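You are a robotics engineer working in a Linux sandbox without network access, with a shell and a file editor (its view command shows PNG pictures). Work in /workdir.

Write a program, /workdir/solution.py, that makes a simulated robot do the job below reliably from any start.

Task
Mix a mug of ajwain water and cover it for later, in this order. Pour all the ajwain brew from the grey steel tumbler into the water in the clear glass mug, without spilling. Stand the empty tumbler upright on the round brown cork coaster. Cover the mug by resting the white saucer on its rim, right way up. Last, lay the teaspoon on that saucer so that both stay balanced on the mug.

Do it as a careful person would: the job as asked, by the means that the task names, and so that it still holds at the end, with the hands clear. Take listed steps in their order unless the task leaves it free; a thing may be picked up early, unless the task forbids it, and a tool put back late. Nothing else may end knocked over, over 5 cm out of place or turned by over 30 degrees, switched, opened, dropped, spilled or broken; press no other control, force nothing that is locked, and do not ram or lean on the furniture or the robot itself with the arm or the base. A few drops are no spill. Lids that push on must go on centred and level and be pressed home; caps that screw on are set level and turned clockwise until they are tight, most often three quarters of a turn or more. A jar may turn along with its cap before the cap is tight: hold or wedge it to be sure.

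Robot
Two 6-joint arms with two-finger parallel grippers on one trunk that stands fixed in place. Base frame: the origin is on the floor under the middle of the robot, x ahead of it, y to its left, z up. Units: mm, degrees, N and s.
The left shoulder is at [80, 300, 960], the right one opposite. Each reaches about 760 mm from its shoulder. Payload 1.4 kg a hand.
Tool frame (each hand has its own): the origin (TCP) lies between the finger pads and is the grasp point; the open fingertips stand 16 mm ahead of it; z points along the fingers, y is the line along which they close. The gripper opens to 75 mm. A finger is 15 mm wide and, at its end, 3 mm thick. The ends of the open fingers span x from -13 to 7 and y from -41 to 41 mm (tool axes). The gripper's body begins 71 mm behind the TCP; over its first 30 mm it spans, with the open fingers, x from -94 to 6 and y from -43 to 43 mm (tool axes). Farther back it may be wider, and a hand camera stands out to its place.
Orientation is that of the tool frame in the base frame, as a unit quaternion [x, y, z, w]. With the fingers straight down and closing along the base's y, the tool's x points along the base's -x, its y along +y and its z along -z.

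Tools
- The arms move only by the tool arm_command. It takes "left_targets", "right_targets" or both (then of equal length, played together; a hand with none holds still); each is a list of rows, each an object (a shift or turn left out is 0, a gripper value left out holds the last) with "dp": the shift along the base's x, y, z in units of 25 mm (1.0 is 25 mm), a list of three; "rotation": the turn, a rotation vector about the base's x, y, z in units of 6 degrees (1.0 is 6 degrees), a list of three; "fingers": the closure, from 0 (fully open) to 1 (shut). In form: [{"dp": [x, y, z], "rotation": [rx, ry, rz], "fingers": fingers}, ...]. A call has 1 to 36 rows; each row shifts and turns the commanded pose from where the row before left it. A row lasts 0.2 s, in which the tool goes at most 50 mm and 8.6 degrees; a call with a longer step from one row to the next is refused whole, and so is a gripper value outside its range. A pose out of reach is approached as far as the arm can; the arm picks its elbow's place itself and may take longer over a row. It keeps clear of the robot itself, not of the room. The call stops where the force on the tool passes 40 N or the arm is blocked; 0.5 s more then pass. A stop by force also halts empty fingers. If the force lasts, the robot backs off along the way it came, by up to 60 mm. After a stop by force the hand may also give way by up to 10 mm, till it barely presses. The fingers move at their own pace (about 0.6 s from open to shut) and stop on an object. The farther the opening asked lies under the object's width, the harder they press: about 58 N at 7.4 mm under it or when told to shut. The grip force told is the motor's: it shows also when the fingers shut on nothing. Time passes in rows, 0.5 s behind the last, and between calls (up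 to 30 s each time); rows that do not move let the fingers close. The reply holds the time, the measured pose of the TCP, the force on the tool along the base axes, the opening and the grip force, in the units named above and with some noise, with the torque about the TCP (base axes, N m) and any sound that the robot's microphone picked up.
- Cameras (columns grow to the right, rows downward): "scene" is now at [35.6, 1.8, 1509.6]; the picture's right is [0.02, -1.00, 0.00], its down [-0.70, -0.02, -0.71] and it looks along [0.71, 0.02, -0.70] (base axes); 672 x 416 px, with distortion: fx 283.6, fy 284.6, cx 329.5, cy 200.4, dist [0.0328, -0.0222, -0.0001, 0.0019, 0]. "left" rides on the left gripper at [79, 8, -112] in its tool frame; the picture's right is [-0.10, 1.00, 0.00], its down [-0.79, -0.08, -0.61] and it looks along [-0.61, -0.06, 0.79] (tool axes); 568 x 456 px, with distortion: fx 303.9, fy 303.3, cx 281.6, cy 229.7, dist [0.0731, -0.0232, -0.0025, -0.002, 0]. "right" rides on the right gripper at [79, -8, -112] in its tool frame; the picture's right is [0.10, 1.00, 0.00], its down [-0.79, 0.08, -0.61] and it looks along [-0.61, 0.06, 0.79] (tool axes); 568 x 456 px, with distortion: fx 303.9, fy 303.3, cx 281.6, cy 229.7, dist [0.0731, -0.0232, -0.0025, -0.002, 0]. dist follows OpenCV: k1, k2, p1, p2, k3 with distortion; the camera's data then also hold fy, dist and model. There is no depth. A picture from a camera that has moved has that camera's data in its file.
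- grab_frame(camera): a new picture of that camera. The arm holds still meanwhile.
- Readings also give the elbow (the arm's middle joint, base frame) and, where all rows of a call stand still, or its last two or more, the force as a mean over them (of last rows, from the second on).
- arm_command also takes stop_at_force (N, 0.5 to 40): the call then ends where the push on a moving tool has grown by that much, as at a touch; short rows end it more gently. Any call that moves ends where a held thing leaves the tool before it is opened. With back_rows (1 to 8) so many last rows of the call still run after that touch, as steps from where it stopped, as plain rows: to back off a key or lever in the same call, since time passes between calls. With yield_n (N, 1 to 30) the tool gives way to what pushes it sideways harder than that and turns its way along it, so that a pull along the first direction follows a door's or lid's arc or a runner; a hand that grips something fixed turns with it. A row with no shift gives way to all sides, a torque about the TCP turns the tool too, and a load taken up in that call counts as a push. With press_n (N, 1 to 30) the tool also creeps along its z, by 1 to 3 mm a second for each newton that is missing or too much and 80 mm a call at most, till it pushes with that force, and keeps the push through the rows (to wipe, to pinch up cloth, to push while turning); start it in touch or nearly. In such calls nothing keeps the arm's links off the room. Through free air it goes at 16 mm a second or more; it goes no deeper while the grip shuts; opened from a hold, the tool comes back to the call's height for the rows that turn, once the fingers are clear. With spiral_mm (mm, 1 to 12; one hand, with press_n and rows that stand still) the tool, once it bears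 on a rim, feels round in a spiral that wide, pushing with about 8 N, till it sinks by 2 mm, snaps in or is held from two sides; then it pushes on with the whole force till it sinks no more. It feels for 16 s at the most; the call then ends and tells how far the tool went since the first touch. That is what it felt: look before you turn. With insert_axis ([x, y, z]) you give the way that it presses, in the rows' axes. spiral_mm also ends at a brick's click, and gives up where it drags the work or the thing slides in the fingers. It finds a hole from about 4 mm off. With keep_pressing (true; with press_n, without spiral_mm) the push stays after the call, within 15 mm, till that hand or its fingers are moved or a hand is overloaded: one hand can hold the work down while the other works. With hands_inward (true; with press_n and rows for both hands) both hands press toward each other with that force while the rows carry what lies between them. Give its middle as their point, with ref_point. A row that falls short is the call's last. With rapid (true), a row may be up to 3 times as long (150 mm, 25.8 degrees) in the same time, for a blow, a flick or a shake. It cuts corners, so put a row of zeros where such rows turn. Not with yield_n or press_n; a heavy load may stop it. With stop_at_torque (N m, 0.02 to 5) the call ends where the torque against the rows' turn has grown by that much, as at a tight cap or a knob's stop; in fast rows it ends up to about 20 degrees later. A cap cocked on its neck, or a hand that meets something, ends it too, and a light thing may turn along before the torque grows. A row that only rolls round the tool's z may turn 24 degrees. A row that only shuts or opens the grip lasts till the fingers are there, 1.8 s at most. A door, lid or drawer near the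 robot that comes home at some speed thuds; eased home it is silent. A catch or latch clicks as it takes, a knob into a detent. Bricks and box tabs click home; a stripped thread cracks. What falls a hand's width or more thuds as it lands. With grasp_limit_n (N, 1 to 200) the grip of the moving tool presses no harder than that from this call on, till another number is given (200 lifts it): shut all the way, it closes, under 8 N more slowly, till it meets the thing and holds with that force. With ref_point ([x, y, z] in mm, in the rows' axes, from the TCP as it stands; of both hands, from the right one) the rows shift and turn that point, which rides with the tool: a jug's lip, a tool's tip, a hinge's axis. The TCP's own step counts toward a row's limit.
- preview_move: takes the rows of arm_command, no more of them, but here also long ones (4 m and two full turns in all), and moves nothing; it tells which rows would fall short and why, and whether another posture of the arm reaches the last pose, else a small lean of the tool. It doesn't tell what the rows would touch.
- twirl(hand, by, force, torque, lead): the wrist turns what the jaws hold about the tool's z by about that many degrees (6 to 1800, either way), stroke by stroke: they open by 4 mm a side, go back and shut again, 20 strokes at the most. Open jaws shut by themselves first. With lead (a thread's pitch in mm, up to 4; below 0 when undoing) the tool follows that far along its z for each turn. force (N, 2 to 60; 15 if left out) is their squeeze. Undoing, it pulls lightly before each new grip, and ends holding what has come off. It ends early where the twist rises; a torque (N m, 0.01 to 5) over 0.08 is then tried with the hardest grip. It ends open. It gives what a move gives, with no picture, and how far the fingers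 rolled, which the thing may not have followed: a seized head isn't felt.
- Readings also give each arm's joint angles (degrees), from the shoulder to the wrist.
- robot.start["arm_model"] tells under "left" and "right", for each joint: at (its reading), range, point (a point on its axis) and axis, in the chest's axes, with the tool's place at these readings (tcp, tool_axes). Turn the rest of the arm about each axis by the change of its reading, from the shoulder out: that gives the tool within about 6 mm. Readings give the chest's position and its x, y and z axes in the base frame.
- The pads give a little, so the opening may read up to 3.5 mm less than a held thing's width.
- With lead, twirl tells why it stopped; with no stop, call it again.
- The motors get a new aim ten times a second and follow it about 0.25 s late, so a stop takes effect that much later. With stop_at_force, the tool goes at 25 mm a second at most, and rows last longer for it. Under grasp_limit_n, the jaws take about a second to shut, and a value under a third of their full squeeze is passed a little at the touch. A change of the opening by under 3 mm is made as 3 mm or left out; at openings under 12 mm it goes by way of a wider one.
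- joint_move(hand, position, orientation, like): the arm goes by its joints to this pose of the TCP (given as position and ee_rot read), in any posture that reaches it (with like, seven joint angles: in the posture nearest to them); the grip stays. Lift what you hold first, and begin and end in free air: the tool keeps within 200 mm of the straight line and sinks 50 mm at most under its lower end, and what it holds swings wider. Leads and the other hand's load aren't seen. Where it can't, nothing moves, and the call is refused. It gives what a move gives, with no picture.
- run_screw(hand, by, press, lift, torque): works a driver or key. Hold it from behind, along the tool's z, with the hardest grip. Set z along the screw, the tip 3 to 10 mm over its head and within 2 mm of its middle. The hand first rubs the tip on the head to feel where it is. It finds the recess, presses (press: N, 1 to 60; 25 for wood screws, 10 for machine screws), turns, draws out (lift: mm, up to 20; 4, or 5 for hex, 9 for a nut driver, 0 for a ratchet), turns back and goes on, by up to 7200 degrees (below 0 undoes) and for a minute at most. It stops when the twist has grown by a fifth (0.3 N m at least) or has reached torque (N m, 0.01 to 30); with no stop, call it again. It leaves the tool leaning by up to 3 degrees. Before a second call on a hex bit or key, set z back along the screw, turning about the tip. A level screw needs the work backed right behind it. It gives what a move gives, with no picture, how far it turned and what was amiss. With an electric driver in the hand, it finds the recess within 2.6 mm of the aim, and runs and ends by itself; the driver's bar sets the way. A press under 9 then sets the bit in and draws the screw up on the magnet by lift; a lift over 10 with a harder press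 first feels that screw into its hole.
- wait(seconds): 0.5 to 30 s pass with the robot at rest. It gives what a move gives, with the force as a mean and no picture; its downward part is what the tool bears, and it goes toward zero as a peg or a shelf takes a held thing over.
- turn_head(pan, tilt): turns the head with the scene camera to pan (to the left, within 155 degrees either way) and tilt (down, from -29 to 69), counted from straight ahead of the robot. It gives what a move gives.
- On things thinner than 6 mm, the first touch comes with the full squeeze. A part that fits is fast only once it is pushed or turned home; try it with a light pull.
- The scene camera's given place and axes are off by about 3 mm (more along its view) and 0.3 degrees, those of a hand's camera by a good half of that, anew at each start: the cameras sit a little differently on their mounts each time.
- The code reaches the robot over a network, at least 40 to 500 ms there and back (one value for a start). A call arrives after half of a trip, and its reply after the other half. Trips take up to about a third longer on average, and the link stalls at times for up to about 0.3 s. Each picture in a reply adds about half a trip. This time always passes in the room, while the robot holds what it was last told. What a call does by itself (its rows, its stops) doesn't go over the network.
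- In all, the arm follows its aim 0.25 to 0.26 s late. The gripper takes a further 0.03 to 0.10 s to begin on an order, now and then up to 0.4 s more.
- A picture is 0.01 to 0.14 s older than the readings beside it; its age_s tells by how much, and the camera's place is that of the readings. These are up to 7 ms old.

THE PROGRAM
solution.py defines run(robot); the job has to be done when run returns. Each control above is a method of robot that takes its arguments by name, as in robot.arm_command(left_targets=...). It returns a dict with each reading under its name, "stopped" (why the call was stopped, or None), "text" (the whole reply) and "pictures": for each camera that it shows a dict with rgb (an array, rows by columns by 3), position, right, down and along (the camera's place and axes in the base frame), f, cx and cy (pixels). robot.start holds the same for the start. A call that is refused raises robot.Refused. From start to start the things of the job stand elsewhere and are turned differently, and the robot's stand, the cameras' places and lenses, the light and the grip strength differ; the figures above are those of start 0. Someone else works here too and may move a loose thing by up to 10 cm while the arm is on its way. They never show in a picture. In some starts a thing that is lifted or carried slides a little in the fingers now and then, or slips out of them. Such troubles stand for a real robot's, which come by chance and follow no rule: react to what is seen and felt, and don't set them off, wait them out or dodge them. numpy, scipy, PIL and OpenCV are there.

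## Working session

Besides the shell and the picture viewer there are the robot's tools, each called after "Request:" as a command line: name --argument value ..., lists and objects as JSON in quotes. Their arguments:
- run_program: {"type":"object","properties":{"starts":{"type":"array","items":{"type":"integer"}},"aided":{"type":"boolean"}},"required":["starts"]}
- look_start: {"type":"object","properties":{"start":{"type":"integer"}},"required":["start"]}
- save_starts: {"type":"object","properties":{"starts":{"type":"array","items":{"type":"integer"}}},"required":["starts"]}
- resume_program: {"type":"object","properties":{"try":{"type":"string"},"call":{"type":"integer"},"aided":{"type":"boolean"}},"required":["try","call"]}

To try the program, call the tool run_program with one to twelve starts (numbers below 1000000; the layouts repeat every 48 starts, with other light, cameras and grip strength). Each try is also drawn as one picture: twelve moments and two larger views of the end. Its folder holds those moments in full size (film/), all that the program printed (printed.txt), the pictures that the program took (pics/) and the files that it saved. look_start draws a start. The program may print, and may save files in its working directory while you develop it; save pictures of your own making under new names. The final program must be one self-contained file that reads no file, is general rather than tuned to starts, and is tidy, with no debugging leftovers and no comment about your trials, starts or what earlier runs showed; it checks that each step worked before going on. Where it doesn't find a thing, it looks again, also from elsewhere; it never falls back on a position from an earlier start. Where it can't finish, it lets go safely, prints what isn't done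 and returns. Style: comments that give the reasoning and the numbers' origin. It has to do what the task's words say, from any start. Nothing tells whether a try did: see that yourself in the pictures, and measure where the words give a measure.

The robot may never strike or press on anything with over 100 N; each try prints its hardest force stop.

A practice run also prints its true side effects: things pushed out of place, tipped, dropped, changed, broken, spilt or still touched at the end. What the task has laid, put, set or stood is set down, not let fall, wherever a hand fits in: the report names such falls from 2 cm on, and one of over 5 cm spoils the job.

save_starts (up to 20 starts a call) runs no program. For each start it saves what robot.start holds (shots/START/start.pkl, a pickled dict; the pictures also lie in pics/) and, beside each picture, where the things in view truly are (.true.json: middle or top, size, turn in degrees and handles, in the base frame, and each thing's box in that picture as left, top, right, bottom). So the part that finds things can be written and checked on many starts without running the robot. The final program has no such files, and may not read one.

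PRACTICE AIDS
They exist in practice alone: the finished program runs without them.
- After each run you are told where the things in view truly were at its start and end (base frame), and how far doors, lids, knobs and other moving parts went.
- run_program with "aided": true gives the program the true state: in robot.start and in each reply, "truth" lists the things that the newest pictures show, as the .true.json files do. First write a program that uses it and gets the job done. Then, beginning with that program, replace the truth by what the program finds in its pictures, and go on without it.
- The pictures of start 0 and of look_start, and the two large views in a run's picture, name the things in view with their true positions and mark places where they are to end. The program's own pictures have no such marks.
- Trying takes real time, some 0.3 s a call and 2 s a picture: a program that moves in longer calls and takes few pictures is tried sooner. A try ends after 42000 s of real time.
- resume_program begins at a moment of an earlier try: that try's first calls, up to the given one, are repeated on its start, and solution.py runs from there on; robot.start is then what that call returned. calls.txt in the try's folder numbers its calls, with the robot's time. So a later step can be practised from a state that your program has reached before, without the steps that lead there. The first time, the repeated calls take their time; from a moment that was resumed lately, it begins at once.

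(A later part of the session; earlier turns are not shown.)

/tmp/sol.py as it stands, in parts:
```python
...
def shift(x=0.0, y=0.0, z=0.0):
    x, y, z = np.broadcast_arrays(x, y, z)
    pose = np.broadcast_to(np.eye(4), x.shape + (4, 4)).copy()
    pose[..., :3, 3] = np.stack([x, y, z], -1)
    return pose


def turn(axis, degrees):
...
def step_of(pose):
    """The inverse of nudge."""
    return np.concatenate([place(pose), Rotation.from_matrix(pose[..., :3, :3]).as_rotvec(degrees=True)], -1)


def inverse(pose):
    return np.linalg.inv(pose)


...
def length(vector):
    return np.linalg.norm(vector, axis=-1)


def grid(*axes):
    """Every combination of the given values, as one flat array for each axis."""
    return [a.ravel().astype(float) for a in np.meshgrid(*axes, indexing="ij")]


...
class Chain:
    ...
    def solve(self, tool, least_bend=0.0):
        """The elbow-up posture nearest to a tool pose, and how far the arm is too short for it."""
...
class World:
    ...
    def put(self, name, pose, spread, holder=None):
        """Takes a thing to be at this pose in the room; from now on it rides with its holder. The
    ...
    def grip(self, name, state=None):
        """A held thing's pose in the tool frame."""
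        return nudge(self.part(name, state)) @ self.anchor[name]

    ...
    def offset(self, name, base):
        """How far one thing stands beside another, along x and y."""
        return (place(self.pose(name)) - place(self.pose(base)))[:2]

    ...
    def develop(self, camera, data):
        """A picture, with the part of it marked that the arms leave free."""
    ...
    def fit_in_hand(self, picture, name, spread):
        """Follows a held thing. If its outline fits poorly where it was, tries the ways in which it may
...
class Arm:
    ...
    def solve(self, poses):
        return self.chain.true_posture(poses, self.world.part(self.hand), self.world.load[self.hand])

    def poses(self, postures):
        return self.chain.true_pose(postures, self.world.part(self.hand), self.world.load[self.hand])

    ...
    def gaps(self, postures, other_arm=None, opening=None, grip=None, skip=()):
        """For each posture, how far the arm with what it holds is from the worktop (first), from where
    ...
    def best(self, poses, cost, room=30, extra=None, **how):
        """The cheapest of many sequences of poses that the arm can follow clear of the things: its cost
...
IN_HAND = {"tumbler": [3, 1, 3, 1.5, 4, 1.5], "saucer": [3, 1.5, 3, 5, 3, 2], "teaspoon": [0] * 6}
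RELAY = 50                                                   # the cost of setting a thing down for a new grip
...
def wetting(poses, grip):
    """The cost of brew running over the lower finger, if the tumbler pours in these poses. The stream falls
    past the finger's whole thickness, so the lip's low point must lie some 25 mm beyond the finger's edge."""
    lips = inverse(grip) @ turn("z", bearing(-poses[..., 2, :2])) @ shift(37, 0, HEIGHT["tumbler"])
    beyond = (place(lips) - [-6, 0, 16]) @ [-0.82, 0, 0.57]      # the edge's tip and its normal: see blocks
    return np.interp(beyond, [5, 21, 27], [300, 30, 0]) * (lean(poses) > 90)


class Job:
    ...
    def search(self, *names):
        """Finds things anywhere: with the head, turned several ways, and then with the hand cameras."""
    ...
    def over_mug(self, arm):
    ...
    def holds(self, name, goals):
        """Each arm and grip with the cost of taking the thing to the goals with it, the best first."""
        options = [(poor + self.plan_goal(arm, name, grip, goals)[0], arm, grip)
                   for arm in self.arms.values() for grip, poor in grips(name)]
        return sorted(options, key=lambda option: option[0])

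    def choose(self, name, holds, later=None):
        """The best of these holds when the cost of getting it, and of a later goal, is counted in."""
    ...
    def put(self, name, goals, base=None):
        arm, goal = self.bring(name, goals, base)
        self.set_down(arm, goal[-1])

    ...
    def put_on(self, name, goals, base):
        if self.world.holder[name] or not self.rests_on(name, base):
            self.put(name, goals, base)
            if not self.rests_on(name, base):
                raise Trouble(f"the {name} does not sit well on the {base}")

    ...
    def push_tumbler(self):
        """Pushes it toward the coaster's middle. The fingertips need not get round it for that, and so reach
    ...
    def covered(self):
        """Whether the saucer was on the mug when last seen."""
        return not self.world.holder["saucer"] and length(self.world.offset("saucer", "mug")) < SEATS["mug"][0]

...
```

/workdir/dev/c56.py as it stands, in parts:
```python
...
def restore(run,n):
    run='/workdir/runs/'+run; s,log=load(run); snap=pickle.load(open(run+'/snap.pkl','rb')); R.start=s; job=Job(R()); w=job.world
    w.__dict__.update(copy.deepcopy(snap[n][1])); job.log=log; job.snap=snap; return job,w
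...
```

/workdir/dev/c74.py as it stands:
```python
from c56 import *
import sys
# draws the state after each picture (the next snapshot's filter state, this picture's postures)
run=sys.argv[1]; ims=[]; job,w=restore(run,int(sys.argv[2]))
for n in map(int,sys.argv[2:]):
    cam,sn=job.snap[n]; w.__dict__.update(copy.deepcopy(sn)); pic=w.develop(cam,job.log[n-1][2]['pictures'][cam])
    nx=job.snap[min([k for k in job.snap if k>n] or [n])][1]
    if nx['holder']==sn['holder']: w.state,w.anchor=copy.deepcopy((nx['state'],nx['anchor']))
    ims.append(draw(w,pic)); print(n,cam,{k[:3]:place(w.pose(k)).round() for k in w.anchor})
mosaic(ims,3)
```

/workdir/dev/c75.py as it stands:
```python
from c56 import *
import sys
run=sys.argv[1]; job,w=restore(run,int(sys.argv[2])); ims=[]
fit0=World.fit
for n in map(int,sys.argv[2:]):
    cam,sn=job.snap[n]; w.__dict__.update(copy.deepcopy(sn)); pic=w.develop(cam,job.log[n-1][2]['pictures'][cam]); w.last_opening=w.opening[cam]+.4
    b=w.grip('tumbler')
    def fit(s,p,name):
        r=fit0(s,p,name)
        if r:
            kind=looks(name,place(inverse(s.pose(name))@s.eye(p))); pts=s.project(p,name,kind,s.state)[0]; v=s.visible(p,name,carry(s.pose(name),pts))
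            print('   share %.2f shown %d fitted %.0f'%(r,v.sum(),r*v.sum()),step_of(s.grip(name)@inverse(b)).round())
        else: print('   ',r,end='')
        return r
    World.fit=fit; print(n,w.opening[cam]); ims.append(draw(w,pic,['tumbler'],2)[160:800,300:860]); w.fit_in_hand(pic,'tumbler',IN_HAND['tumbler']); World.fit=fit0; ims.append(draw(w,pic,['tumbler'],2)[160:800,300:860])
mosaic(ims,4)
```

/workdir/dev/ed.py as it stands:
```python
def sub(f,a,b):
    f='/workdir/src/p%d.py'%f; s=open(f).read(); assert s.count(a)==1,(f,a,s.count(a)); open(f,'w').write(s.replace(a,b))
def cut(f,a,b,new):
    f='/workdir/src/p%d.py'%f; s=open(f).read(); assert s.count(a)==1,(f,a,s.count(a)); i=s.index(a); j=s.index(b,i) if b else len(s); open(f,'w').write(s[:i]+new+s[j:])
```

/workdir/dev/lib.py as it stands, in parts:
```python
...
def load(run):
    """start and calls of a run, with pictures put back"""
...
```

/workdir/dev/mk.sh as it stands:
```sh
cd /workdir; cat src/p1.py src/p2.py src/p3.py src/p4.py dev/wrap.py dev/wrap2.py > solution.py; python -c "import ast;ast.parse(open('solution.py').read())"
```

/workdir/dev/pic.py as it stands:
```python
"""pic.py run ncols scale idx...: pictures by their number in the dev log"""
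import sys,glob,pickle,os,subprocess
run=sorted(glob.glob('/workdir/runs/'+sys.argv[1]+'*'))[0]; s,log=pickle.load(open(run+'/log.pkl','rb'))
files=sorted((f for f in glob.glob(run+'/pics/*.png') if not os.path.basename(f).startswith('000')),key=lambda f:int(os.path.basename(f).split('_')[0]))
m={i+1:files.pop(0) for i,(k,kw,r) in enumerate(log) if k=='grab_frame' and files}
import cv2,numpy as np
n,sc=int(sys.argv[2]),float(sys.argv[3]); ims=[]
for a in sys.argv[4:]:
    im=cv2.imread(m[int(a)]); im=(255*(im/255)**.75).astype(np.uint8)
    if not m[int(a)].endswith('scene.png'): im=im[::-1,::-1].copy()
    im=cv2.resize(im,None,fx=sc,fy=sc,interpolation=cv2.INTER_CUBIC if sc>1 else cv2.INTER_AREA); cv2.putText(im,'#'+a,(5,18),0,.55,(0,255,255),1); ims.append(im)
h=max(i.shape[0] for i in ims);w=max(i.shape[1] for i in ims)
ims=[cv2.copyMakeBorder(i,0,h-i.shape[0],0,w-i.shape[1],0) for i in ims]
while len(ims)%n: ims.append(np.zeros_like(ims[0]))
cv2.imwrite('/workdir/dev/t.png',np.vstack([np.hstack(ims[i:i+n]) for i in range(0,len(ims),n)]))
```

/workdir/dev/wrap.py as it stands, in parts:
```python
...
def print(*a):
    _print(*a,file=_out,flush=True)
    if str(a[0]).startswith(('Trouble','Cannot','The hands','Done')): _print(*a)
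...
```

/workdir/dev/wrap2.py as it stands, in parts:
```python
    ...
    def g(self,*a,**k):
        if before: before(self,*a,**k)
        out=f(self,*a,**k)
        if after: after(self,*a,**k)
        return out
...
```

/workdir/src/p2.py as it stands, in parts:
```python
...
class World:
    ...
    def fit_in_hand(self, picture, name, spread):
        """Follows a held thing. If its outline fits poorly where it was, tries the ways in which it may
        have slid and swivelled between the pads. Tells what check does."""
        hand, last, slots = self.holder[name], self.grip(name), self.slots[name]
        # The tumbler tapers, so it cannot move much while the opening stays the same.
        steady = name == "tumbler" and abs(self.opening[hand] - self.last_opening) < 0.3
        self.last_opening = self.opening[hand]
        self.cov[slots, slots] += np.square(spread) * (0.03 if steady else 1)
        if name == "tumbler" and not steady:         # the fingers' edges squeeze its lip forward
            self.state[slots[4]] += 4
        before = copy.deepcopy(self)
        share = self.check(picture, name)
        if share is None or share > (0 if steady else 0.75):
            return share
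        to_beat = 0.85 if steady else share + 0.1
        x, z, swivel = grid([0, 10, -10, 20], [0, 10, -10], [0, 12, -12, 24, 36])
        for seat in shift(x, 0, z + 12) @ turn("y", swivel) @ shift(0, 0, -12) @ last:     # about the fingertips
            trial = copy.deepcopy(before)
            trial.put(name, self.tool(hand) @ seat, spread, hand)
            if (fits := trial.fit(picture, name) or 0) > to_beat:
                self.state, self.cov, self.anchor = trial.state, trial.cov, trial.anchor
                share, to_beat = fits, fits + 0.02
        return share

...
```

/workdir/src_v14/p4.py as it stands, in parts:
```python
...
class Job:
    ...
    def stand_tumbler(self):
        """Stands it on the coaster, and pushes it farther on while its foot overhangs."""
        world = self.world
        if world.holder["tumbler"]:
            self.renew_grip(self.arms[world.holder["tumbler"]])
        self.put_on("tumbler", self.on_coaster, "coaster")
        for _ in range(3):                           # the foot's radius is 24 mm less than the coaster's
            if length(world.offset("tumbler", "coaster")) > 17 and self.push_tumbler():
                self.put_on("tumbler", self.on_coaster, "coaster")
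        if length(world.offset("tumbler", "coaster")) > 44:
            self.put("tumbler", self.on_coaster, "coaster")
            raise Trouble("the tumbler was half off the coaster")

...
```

View /workdir/dev/t.png

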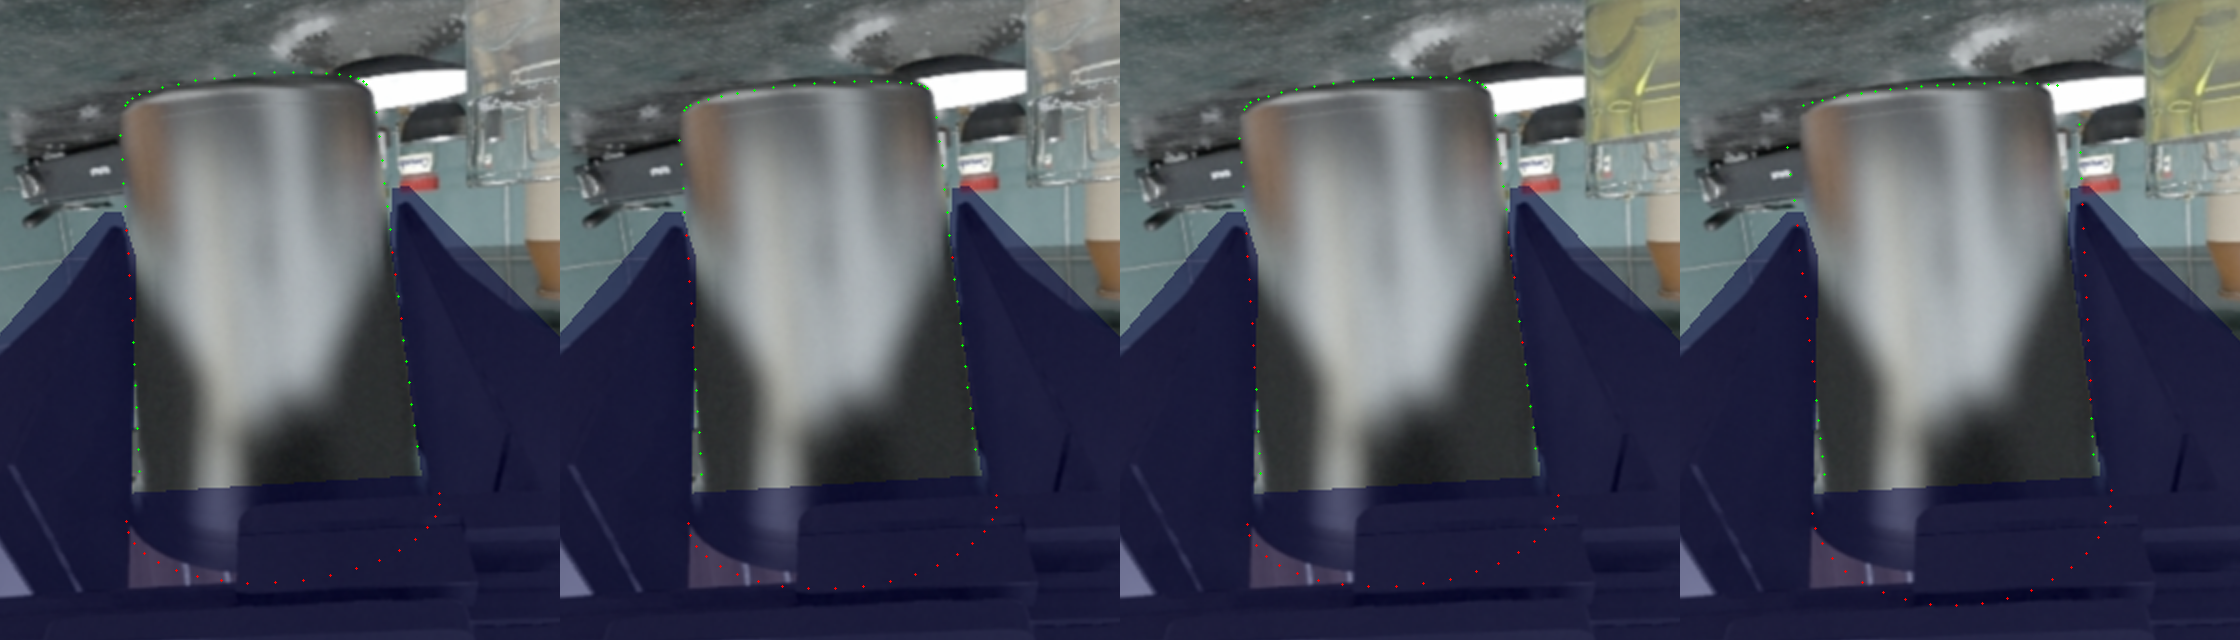

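```bash
cd /workdir/dev; cat > c76.py <<'EOF'
import re,glob,numpy as np
for f in sorted(glob.glob('/workdir/runs/0[34]*/dev.txt')):
    if int(f.split('/')[3][:3])<36: continue
    last=None
    for l in open(f):
        m=re.search(r'jaws0 +\w +w ([\d.]+)',l)
        if m: last=float(m[1]); first=True
        m=re.search(r'#(\d+) grip  tum w([\d.]+) \[(.*?)\] (.*)',l)
        if m:
            d=np.array(m[3].split(),float); wd=float(m[2])
            if abs(d[4])>=7 or np.hypot(d[0],d[2])>=8: print(f.split('/')[3],m[1],'first' if first else '     ','w %.1f dw %+.1f'%(wd,wd-last),d[[0,2,4]],m[4])
            last=wd; first=False
EOF
python c76.py
```

```text
036_start119 50 first w 65.1 dw -2.1 [11. -7. 20.] d17 h48 p8 lean 19
036_start124 49       w 70.4 dw +0.9 [11. -7.  7.] d22 h39 p22 lean 6
036_start22 58       w 68.1 dw +0.2 [10.  1. 15.] d10 h55 p10 lean 15
036_start5 47       w 63.9 dw +1.8 [19. 15. 10.] d-1 h53 p15 lean 9
037_start5 51 first w 70.8 dw +0.0 [ 5. -9. -1.] d17 h33 p29 lean 2
038_start202 45 first w 69.9 dw +0.0 [ 7. -5.  0.] d15 h36 p28 lean 1
039_start216 74 first w 62.9 dw +0.0 [-7. -8. -2.] d10 h32 p27 lean 1
039_start216 76       w 62.9 dw +0.0 [  3. -13.  15.] d25 h37 p12 lean 16
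039_start216 181 first w 65.8 dw +0.0 [-5.  7. -4.] d-4 h49 p26 lean 4
040_start223 42 first w 64.8 dw -1.3 [12. -8. 24.] d17 h51 p4 lean 25
040_start232 46 first w 69.8 dw +0.0 [ 5. -7. -1.] d15 h33 p29 lean 2
040_start233 44       w 64.0 dw -2.6 [ 14. -14.   2.] d27 h35 p26 lean 2
040_start233 51       w 63.6 dw -0.4 [ 3.  8. 19.] d21 h44 p7 lean 54
042_start22 60       w 62.1 dw -0.8 [  6. -11.   5.] d18 h40 p17 lean 4
042_start22 64       w 61.6 dw -0.5 [-8. 13. -1.] d4 h37 p19 lean 2
042_start224 44 first w 65.0 dw -1.7 [15. -7. 25.] d17 h54 p3 lean 25
042_start24 81 first w 60.8 dw +1.8 [-11.  -7.   6.] d9 h41 p16 lean 6
042_start24 92       w 59.9 dw -0.9 [ -7.   1. -14.] d-1 h35 p29 lean 45
042_start40 91       w 66.2 dw +0.3 [  5. -12.  32.] d13 h67 p-12 lean 26
043_start264 48       w 71.2 dw +1.5 [17.  0.  4.] d18 h49 p25 lean 3
043_start280 94 first w 64.2 dw +0.7 [ 8.  2. 16.] d4 h64 p6 lean 15
044_start264 74       w 64.8 dw +1.9 [17.  1. 14.] d14 h61 p-5 lean 14
044_start310 50       w 62.9 dw +0.0 [-2.  4.  8.] d12 h35 p10 lean 8
045_start243 46       w 65.0 dw +1.2 [ 17. -13.  30.] d20 h53 p-0 lean 30
045_start360 68       w 63.3 dw +0.0 [  2.  -6. -14.] d21 h32 p26 lean 14
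046_start253 48 first w 69.5 dw +0.0 [ 4. -7. -2.] d14 h32 p30 lean 2
048_start263 142       w 64.9 dw -0.4 [ 3. -8. 15.] d18 h34 p13 lean 16
048_start269 50       w 66.7 dw +0.0 [ 2. -8. -1.] d16 h27 p31 lean 1
048_start273 67       w 61.4 dw -1.1 [-7.  5.  7.] d-1 h37 p15 lean 8
```

```bash
cd /workdir; for s in 272 271; do echo == $s; grep -v "^ *[0-9]* #[0-9]* \(line\|settle\)" runs/048_start$s/dev.txt | grep -v "#[0-9]* \(scene\|left\|right\)" | sed -n '1,/fetch saucer/p' | cut -c1-100 | head -75; done
```

```text
== 272
fetch tumbler 73.88295746351658 38.053755895510974 False
PICK tumbler left 0
 125 #45 jaws0   l  w 66.4 | est [456.8  45.7 956.8] 0 | 
     #47 grip  tum w66.4 [-2.  0. -2. -0. -2.  0.] d8 h29 p30 lean 2
fetch tumbler 107.01752805365122 0 False
fetch tumbler -0.23619788872035308 38.3120185122753 True
     #49 grip  tum w66.4 [-0.  0.  0. -0. -0.  0.] d8 h29 p30 lean 0
SET tumbler [458.  30. 910.] lean 0 pitch 30
 143 #55 jaws75  l  w 75.0 | est [458.7  29.  956.5] 0 | 
fetch tumbler 73.2977794208691 38.11617852435528 False
PICK tumbler left 0
 156 #58 jaws75  l  w 75.0 | est [458.7  29.  956.5] 0 | 
 171 #67 jaws0   l  w 67.8 | est [459.1  28.  956.9] 0 | 
     #69 grip  tum w67.5 [-1.  0. -2. -0. -1.  1.] d9 h30 p29 lean 2
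fetch tumbler 97.20827292396264 0 False
fetch tumbler -1.7394422334229702 38.306783189658745 True
     #71 grip  tum w67.5 [-0.  0. -0.  0. -1. -0.] d9 h30 p30 lean 1
SET tumbler [458.  30. 910.] lean 0 pitch 30
 190 #77 jaws75  l  w 75.0 | est [457.2  29.3 956.5] 0 | 
fetch tumbler 73.68138391739451 38.21304664045734 False
PICK tumbler left 0
 202 #80 jaws75  l  w 75.0 | est [457.2  29.3 956.5] 0 | 
 217 #88 jaws0   l  w 63.0 | est [457.   27.4 956.8] 0 | 
 218 #89 jaws75  l  w 74.8 | est [457.   27.4 956.8] 0 | 
 221 #91 jaws0   l  w 69.7 | est [457.   27.4 956.8] 0 | 
     #93 grip  tum w69.7 [ 2.  0. -4. -0. -1.  1.] d12 h32 p29 lean 1
fetch tumbler 256.37888239303544 0 False
fetch tumbler -2.1265461673892716 38.19899359615673 True
     #95 grip  tum w69.7 [-0.  0. -0.  0. -0. -0.] d12 h32 p29 lean 0
SET tumbler [458.  30. 910.] lean 0 pitch 29
 239 #101 jaws75  l  w 75.0 | est [457.7  30.1 956.5] 0 | 
fetch tumbler 71.80637778928917 38.10212851290705 False
PICK tumbler left 0
 252 #104 jaws75  l  w 75.0 | est [457.7  30.1 956.5] 0 | 
 267 #113 jaws0   l  w 66.4 | est [458.2  29.2 956.8] 0 | 
     #115 grip  tum w66.4 [-1. -1. -3.  0. -1.  0.] d10 h30 p29 lean 2
fetch tumbler 109.86862818324808 0 False
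fetch tumbler -1.8172303605331255 38.28368984784866 True
     #117 grip  tum w66.4 [-0.  0. -1.  0. -0. -0.] d10 h29 p29 lean 0
SET tumbler [458.  30. 910.] lean 0 pitch 29
 285 #123 jaws75  l  w 75.0 | est [458.2  28.7 956.5] 0 | 
Trouble: could not get hold of the tumbler.
 292 #126 jaws75  l  w 75.0 | est [458.2  28.7 956.5] 0 | 
fetch tumbler 69.58380213606219 38.19254327419736 False
PICK tumbler left 0
 329 #139 jaws0   l  w 65.0 | est [458.4  26.8 956.9] 0 | 
     #141 grip  tum w65.0 [-2. -0. -0. -0. -0.  0.] d6 h31 p28 lean 1
fetch tumbler 50.622646127769514 0 False
fetch tumbler 50.622646127769514 38.360527990691494 False
     #143 grip  tum w65.0 [-1.  0.  0.  0. -0. -0.] d6 h30 p28 lean 1
water -0.02 -0.05
     #151 grip  tum w65.0 [ 0.  0. -0. -0. -1.  0.] d6 h31 p29 lean 45
     #153 grip  tum w65.0 [-0.  0.  0. -0. -0. -0.] d6 h31 p29 lean 60
     #155 grip  tum w65.0 [-0. -0. -0.  0. -0.  0.] d6 h31 p29 lean 83
     #157 grip  tum w65.0 [-1.  1.  1. -0. -1.  0.] d5 h30 p30 lean 105
     #163 grip  tum w65.0 [ 0.  0.  0. -0.  1.  0.] d5 h31 p29 lean 1
water -0.01 -0.18
fetch tumbler 1.3072443291767741 0 False
     #166 grip  tum w64.7 [-0.  0. -0. -0.  1. -0.] d5 h31 p28 lean 1
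SET tumbler [701.7 124.4 915.4] lean 0 pitch 28
 423 #174 jaws75  l  w 74.8 | est [699.9 124.6 961.9] 0 | 
fetch teaspoon 42.26778815619042 2.534032927967202 False
PICK teaspoon right 16
 466 #189 jaws0   r  w 5.6 | est [ 474.1 -220.1  917. ] 0 yaw 103 | 
fetch teaspoon 2.534032927967202 0 False
SET teaspoon [488.   0. 910.] lean 0 pitch 50
 489 #200 jaws30  r  w 29.7 | est [486.   1. 917.] 0 yaw -149 | 
fetch saucer 1.5490294016139217 0.6324188850950961 False
== 271
fetch tumbler 62.67935134536684 8.512684678700168 False
PICK tumbler right 0
 119 #40 jaws0   r  w 61.8 | est [488.5  38.3 956.4] 0 | 
 121 #41 jaws75  r  w 74.9 | est [488.5  38.3 956.4] 0 | 
 124 #43 jaws0   r  w 67.8 | est [488.5  38.3 956.4] 0 | 
     #45 grip  tum w67.8 [ 0. -0. -4.  0. -2. -0.] d11 h30 p30 lean 2
fetch tumbler 14.201561635666874 0 False
     #47 grip  tum w67.8 [ 1.  1. -2. -0.  1.  0.] d13 h30 p29 lean 1
water 0.05 -0.11
     #54 grip  tum w67.8 [ 0. -0. -0. -0.  0.  0.] d14 h30 p28 lean 45
     #56 grip  tum w67.8 [-0.  0. -0. -0. -1.  0.] d14 h30 p29 lean 59
     #58 grip  tum w67.8 [ 0. -0.  0.  0. -0. -0.] d14 h30 p29 lean 83
     #60 grip  tum w67.8 [ 0.  0. -0. -0.  0.  0.] d14 h30 p29 lean 106
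     #66 grip  tum w67.5 [ 0. -0. -0.  0.  0. -0.] d14 h30 p29 lean 1
water 0.05 -0.12
Trouble: the brew has not been seen to go into the mug.
fetch tumbler 3.7779257784152294 0 False
     #69 grip  tum w67.5 [-0.  0. -0. -0. -0. -0.] d14 h30 p29 lean 0
water 0.05 -0.12
     #81 grip  tum w67.5 [-1.  0. -1.  0.  0. -0.] d13 h29 p28 lean 45
     #83 grip  tum w67.2 [ 1. -0.  0. -0. -0.  0.] d13 h31 p28 lean 59
     #85 grip  tum w67.2 [ 0.  0. -0. -0. -0.  0.] d13 h30 p29 lean 83
     #87 grip  tum w67.2 [-0.  0. -0. -0. -0.  0.] d13 h30 p29 lean 106
     #93 grip  tum w67.2 [-0. -0.  0.  0. -0. -0.] d13 h30 p29 lean 0
water 0.05 -0.12
fetch tumbler 299.20133416176196 0 False
fetch tumbler 0.677318415097784 0.0 True
     #96 grip  tum w66.9 [-1.  0.  1. -0. -0. -0.] d11 h30 p29 lean 0
SET tumbler [506.8   0.  910. ] lean 0 pitch 29
 302 #102 jaws75  r  w 74.9 | est [506.1   0.  956.5] 0 | 
fetch tumbler 0.0 0.0 False
PICK tumbler left 0
 344 #114 jaws0   l  w 61.4 | est [505.5   0.5 956.7] 0 | 
 346 #115 jaws75  l  w 74.6 | est [505.5   0.5 956.7] 0 | 
 348 #116 jaws0   l  w 62.1 | est [505.5   0.5 956.7] 0 | 
     #118 grip  tum w62.1 [-3. -0. -4.  0.  3. -0.] d10 h29 p25 lean 3
fetch tumbler 0.0 0 False
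     #120 grip  tum w61.4 [-4.  0. -1. -0.  4.  0.] d10 h26 p21 lean 4
SET tumbler [687.2 133.3 917.7] lean 4 pitch 26
 375 #129 jaws75  l  w 74.9 | est [688.8 132.8 962.4] 0 | 
fetch saucer 3.2799654929572117 0.8629435530347025 False
```

```bash
cd /workdir/dev; cat > c77.py <<'EOF'
from c56 import *
for run,ns in (('048_start272',(47,69,93,115,141)),('048_start263',(46,73,99,121))):
  for n in ns:
    job,w=restore(run,n); nx=job.snap[min(k for k in job.snap if k>n)][1]; w.state,w.anchor=copy.deepcopy((nx['state'],nx['anchor'])); w.edge=383
    arm=job.arms['left']; grip=inverse(w.grip('tumbler')); poses,costs,how=job.over_mug(arm); wet=wetting(poses[:,-1],grip)
    c,i=arm.best(poses@grip,costs+wet,grip=('tumbler',inverse(grip)),**how)
    P,sl=arm.solve(poses[i]@grip); g=arm.gaps(P,grip=('tumbler',inverse(grip)),opening=66)
    par=[a[i] for a in grid(np.arange(-60, 61, 10), [48, 58, 68, 78, 88], [1, -1], [21, 27], [0, 25], [0, 4, 8, 12], [0, 25])]
    print(run[-3:],n,'%.0f'%c,'goal %.0f wet %.0f slack %.1f elbow %.1f gaps'%(costs[i],wet[i],sl.min(),P[:,2].min()),g.min(0).round(),np.array(par))
EOF
python c77.py; python pic.py 048_start271 3 0.8 $(grep -n "water" -B1 ../runs/048_start271/dev.txt >/dev/null; echo 51 67 94)
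```

```text
272 47 107 goal 44 wet 23 slack 1.8 elbow 17.8 gaps [ 63.  10. 100. 105. 100.  12.  62.] [10. 78. -1. 21. 25. 12.  0.]
272 69 97 goal 44 wet 25 slack 3.3 elbow 19.3 gaps [ 63.  10. 100. 105. 100.  12.  64.] [10. 78. -1. 21. 25. 12.  0.]
272 93 256 goal 61 wet 171 slack 6.3 elbow 24.0 gaps [ 69.  11. 100. 102. 103.   6.  91.] [-10.  88.  -1.  27.  25.   8.  25.]
272 115 110 goal 44 wet 29 slack 2.6 elbow 18.6 gaps [ 63.   9. 100. 105. 100.  11.  65.] [10. 78. -1. 21. 25. 12.  0.]
272 141 51 goal 24 wet 12 slack 5.1 elbow 21.1 gaps [ 63.   9. 100.  94. 101.  12.  64.] [10. 78. -1. 21. 25.  8.  0.]
263 46 73 goal 10 wet 43 slack 8.0 elbow 24.5 gaps [ 63.   9. 100. 140. 157.   6.  49.] [ 0. 78. -1. 21. 25.  4.  0.]
263 73 87 goal 10 wet 60 slack 9.1 elbow 25.2 gaps [ 63.   8. 100. 140. 160.   6.  49.] [ 0. 78. -1. 21. 25.  4.  0.]
263 99 109 goal 14 wet 69 slack 7.1 elbow 23.6 gaps [ 63.   8. 100. 128. 182.   4.  49.] [-10.  78.  -1.  21.  25.   4.  25.]
263 121 40 goal 10 wet 19 slack 8.9 elbow 25.9 gaps [ 63.  10. 100. 140. 159.   8.  49.] [ 0. 78. -1. 21. 25.  4.  0.]
```

```bash
cd /workdir; for f in runs/0{38,39,40,42,43,44,45,46,48}_*/dev.txt; do n=$(sed -n '1,/^water/p' $f | grep -c "PICK tumbler"); m=$(sed -n '1,/^water/p' $f | grep -c "SET tumbler"); [ $m -ge 1 ] && echo "$(echo $f | cut -d/ -f2) picks $n sets $m: $(sed -n '1,/^water/p' $f | grep "PICK tumbler\|^fetch.* 0 False" | awk '{ if ($1=="PICK") printf "%s%s ", substr($3,1,1),$4; else printf "%.0f ", $3}')"; done; cd dev; python c74.py 048_start271 52 67 94
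```

```text
039_start216 picks 2 sets 1: l0 0 r1 0 61 
042_start24 picks 2 sets 1: l0 0 r2 160 41 
043_start262 picks 2 sets 1: r1 0 r1 143 
043_start264 picks 2 sets 1: l0 0 r1 180 
044_start264 picks 2 sets 1: l0 0 r4 17 69 
044_start312 picks 2 sets 1: l0 0 r4 27 
045_start360 picks 2 sets 2: l0 0 r4 26 0 0 0 0 0 0 0 
046_start253 picks 2 sets 1: r0 170 r1 40 
046_start360 picks 2 sets 1: l0 0 r4 41 
048_start263 picks 4 sets 3: l0 73 l0 87 l0 109 l0 40 
048_start272 picks 5 sets 4: l0 107 l0 97 l0 256 l0 110 l0 51 Traceback (most recent call last):
  File "/workdir/dev/c74.py", line 4, in <module>
    run=sys.argv[1]; ims=[]; job,w=restore(run,int(sys.argv[2]))
                                   ~~~~~~~^^^^^^^^^^^^^^^^^^^^^^
  File "/workdir/dev/c56.py", line 7, in restore
    w.__dict__.update(copy.deepcopy(snap[n][1])); job.log=log; job.snap=snap; return job,w
                                    ~~~~^^^
KeyError: 52
```

```bash
cd /workdir/dev; ls ../runs/048_start271/pics | grep png | sed -n 18,40p | tr '\n' ' '; python - <<'EOF'
import pickle
s=pickle.load(open('/workdir/runs/048_start271/snap.pkl','rb')); print([(k,v[0]) for k,v in s.items() if 45<k<97])
EOF
python c74.py 048_start271 51 60 67
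```

```text
048_right.png 050_scene.png 051_right.png 061_right.png 064_right.png 065_scene.png 066_right.png 068_right.png 071_right.png 072_right.png 074_right.png 077_right.png 079_right.png 088_right.png 089_right.png 091_right.png 092_scene.png 093_right.png 097_left.png 102_right.png 104_right.png 105_right.png 108_right.png [(47, 'right'), (48, 'scene'), (49, 'right'), (51, 'right'), (53, 'right'), (54, 'right'), (56, 'right'), (58, 'right'), (60, 'right'), (66, 'right'), (67, 'right'), (69, 'right'), (70, 'scene'), (71, 'right'), (74, 'left'), (78, 'right'), (80, 'right'), (81, 'right'), (83, 'right'), (85, 'right'), (87, 'right'), (93, 'right'), (94, 'right'), (96, 'right')]
51 right {'sau': array([ 503., -379.,  910.]), 'coa': array([688., 134., 910.]), 'tum': array([487., -98., 948.]), 'mug': array([ 665., -165.,  910.]), 'tea': array([ 372., -130.,  910.])}
60 right {'sau': array([ 503., -379.,  910.]), 'coa': array([687., 133., 910.]), 'tum': array([ 629.,  -78., 1079.]), 'mug': array([ 665., -165.,  910.]), 'tea': array([ 372., -130.,  910.])}
67 right {'sau': array([ 503., -378.,  910.]), 'coa': array([687., 133., 910.]), 'tum': array([486., -99., 947.]), 'mug': array([ 665., -165.,  910.]), 'tea': array([ 372., -130.,  910.])}
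```

View /workdir/dev/t.png

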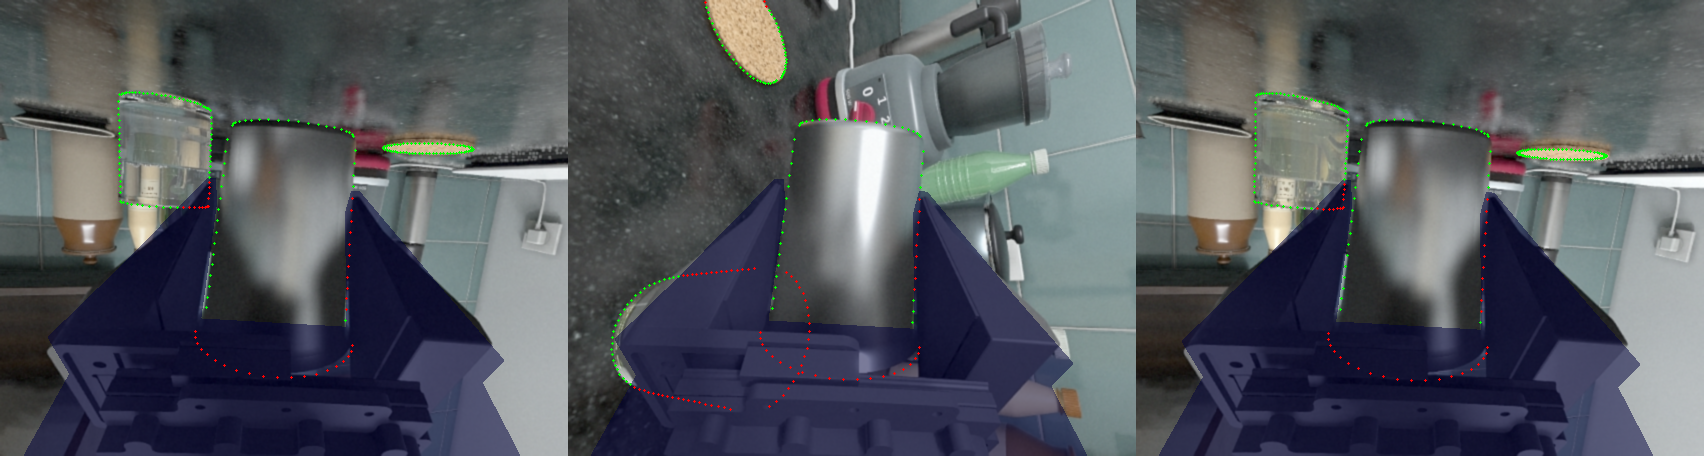

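```bash
cd /workdir/dev; python - <<'EOF'
from ed import *
sub(2,"""            if (fits := trial.fit(picture, name) or 0) > to_beat:
                self.state, self.cov, self.anchor = trial.state, trial.cov, trial.anchor
                share, to_beat = fits, fits + 0.02
""","""            fits = trial.fit(picture, name) or 0
            # Of so many trials some fit by chance, so the farther it would have slid, the better it has to fit.
            merit = fits - 0.003 * length(step_of(trial.grip(name) @ inverse(last)))
            if merit > to_beat:
                self.state, self.cov, self.anchor = trial.state, trial.cov, trial.anchor
                share, to_beat = fits, merit
""")
cut(4,"        for _ in range(3):                           # the foot's radius","        if length(world.offset(\"tumbler\", \"coaster\")) > 44:","""        # The foot's radius is 24 mm less than the coaster's. Once the mug is covered, it is left alone if it can be.
        for _ in range(3):
            if length(world.offset("tumbler", "coaster")) > (30 if self.covered() else 17):
                if not self.push_tumbler():
                    if self.choose("tumbler", self.holds("tumbler", self.on_coaster))[0] > RELAY:
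                        break
                    self.put("tumbler", self.on_coaster, "coaster")
                self.put_on("tumbler", self.on_coaster, "coaster")
""")
sub(4,'"""Stands it on the coaster, and pushes it farther on while its foot overhangs."""','"""Stands it on the coaster. While its foot may overhang, it is pushed farther on or else set down anew."""')
EOF
python c75.py 048_start263 142 >/dev/null; cat > c78.py <<'EOF'
from c56 import *
job,w=restore('048_start263',142); cam,sn=job.snap[142]; pic=w.develop(cam,job.log[141][2]['pictures'][cam]); w.last_opening=65.3; b=w.grip('tumbler')
print(w.fit_in_hand(pic,'tumbler',IN_HAND['tumbler']),step_of(w.grip('tumbler')@inverse(b)))
job,w=restore('048_start263',161); w.edge=383; print(w.offset('tumbler','coaster'),job.choose('tumbler',job.holds('tumbler',job.on_coaster))[:2])
# recover from a wrongly assumed seat: the picture is right, the estimate is set off as after a real slide
rng=np.random.default_rng(0)
for run in sorted(glob.glob('/workdir/runs/048_*')):
    snap=pickle.load(open(run+'/snap.pkl','rb')); ns=[n for n in snap if snap[n][1]['holder'].get('tumbler')==snap[n][0]]
    job,w=restore(os.path.basename(run),ns[0]); out=[]
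    for n in (ns[1],ns[-2]):
        cam,sn=job.snap[n]
        for S in (shift(-14,0,8)@turn('y',-20),shift(-17,0,0)@turn('y',-8)):
            w.__dict__.update(copy.deepcopy(sn)); pic=w.develop(cam,job.log[n-1][2]['pictures'][cam]); good=w.grip('tumbler')
            w.anchor['tumbler']=S@w.anchor['tumbler']; w.last_opening=0
            r=w.fit_in_hand(pic,'tumbler',IN_HAND['tumbler']); out.append('%s %s'%(r and round(r,2),step_of(w.grip('tumbler')@inverse(good))[[0,2,4]].round()))
    print(run[-3:],' | '.join(out),flush=True)
EOF
OMP_NUM_THREADS=2 python c78.py
```

```text
0.8157894736842105 [ 3.61 -0.12  3.88 -0.13 -2.03  0.38]
[ 19.35 -11.71] (np.float64(11.078397653508887), <lib.Arm object at 0x7feb7f2c2210>)
263 1.0 [0. 2. 0.] | 0.98 [-1. -0.  0.] | 0.72 [ -7.   8. -16.] | 0.82 [ -5.   4. -20.]
266 0.96 [-0. -0. -1.] | 0.97 [ 1. -5. -2.] | 0.83 [-1.  1.  3.] | 0.8 [-2.  1.  2.]
267 0.84 [-0. -2. -3.] | 0.84 [-0.  2. -0.] | 0.86 [-1.  2. -1.] | 0.89 [-1. -2.  0.]
268 0.75 [-2.  3. -6.] | 0.9 [ 0. -1. -1.] | 0.9 [-0.  1.  2.] | 0.9 [-1. -0.  2.]
269 0.88 [ 2. -6.  0.] | 0.91 [ 2. -9. -2.] | 0.97 [-0. -1.  1.] | 0.77 [-2.  2.  1.]
270 0.96 [-0.  3.  1.] | 0.98 [-1.  0.  0.] | 0.71 [-3.  1.  1.] | 0.7 [-2. -0.  5.]
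271 0.91 [1. 0. 2.] | 0.93 [ 1. -4.  1.] | 0.9 [-4. -1.  3.] | 0.96 [-4. -3.  3.]
272 0.95 [-0.  1.  0.] | 0.95 [-1.  1.  0.] | 0.89 [ 0. -2.  1.] | 0.92 [-0. -3.  1.]
273 0.84 [-0.  0. -1.] | 0.81 [ 1. -4. -4.] | 0.85 [ 0. -4. -2.] | 0.88 [-0. -4. -2.]
303 0.94 [-1. -0. -1.] | 0.92 [-1. -2. -1.] | 0.92 [-3.  4.  3.] | 0.82 [-4.  2.  2.]
```

```bash
cd /workdir; sh dev/mk.sh; cp -r src src_v15; cd dev; OMP_NUM_THREADS=1 timeout 300 python sim3.py 5 "[24,40,34]" | cut -c1-220
```

```text
OK  24 5 63s tum:L0 tum:R4 SLIDE-tum(10 -9 3) tum:L1 sau:R1 MOVE-tea[588.  33.] RAKE tea:R0 Done. off 12
OK  40 5 120s tum:L0 SLIDE-tum(14 -9 16) tum:L2 tea:R21 MOVE-sau[ 714. -156.] sau:R1 tea:L15 Done. off 0
OK  34 5 80s tum:L0 SLIDE-tum(14 -5 -9) tum:L1 SLIDE-tum(1 3 27) tum:L1 sau:R0 tea:L15 Done. off 4
```

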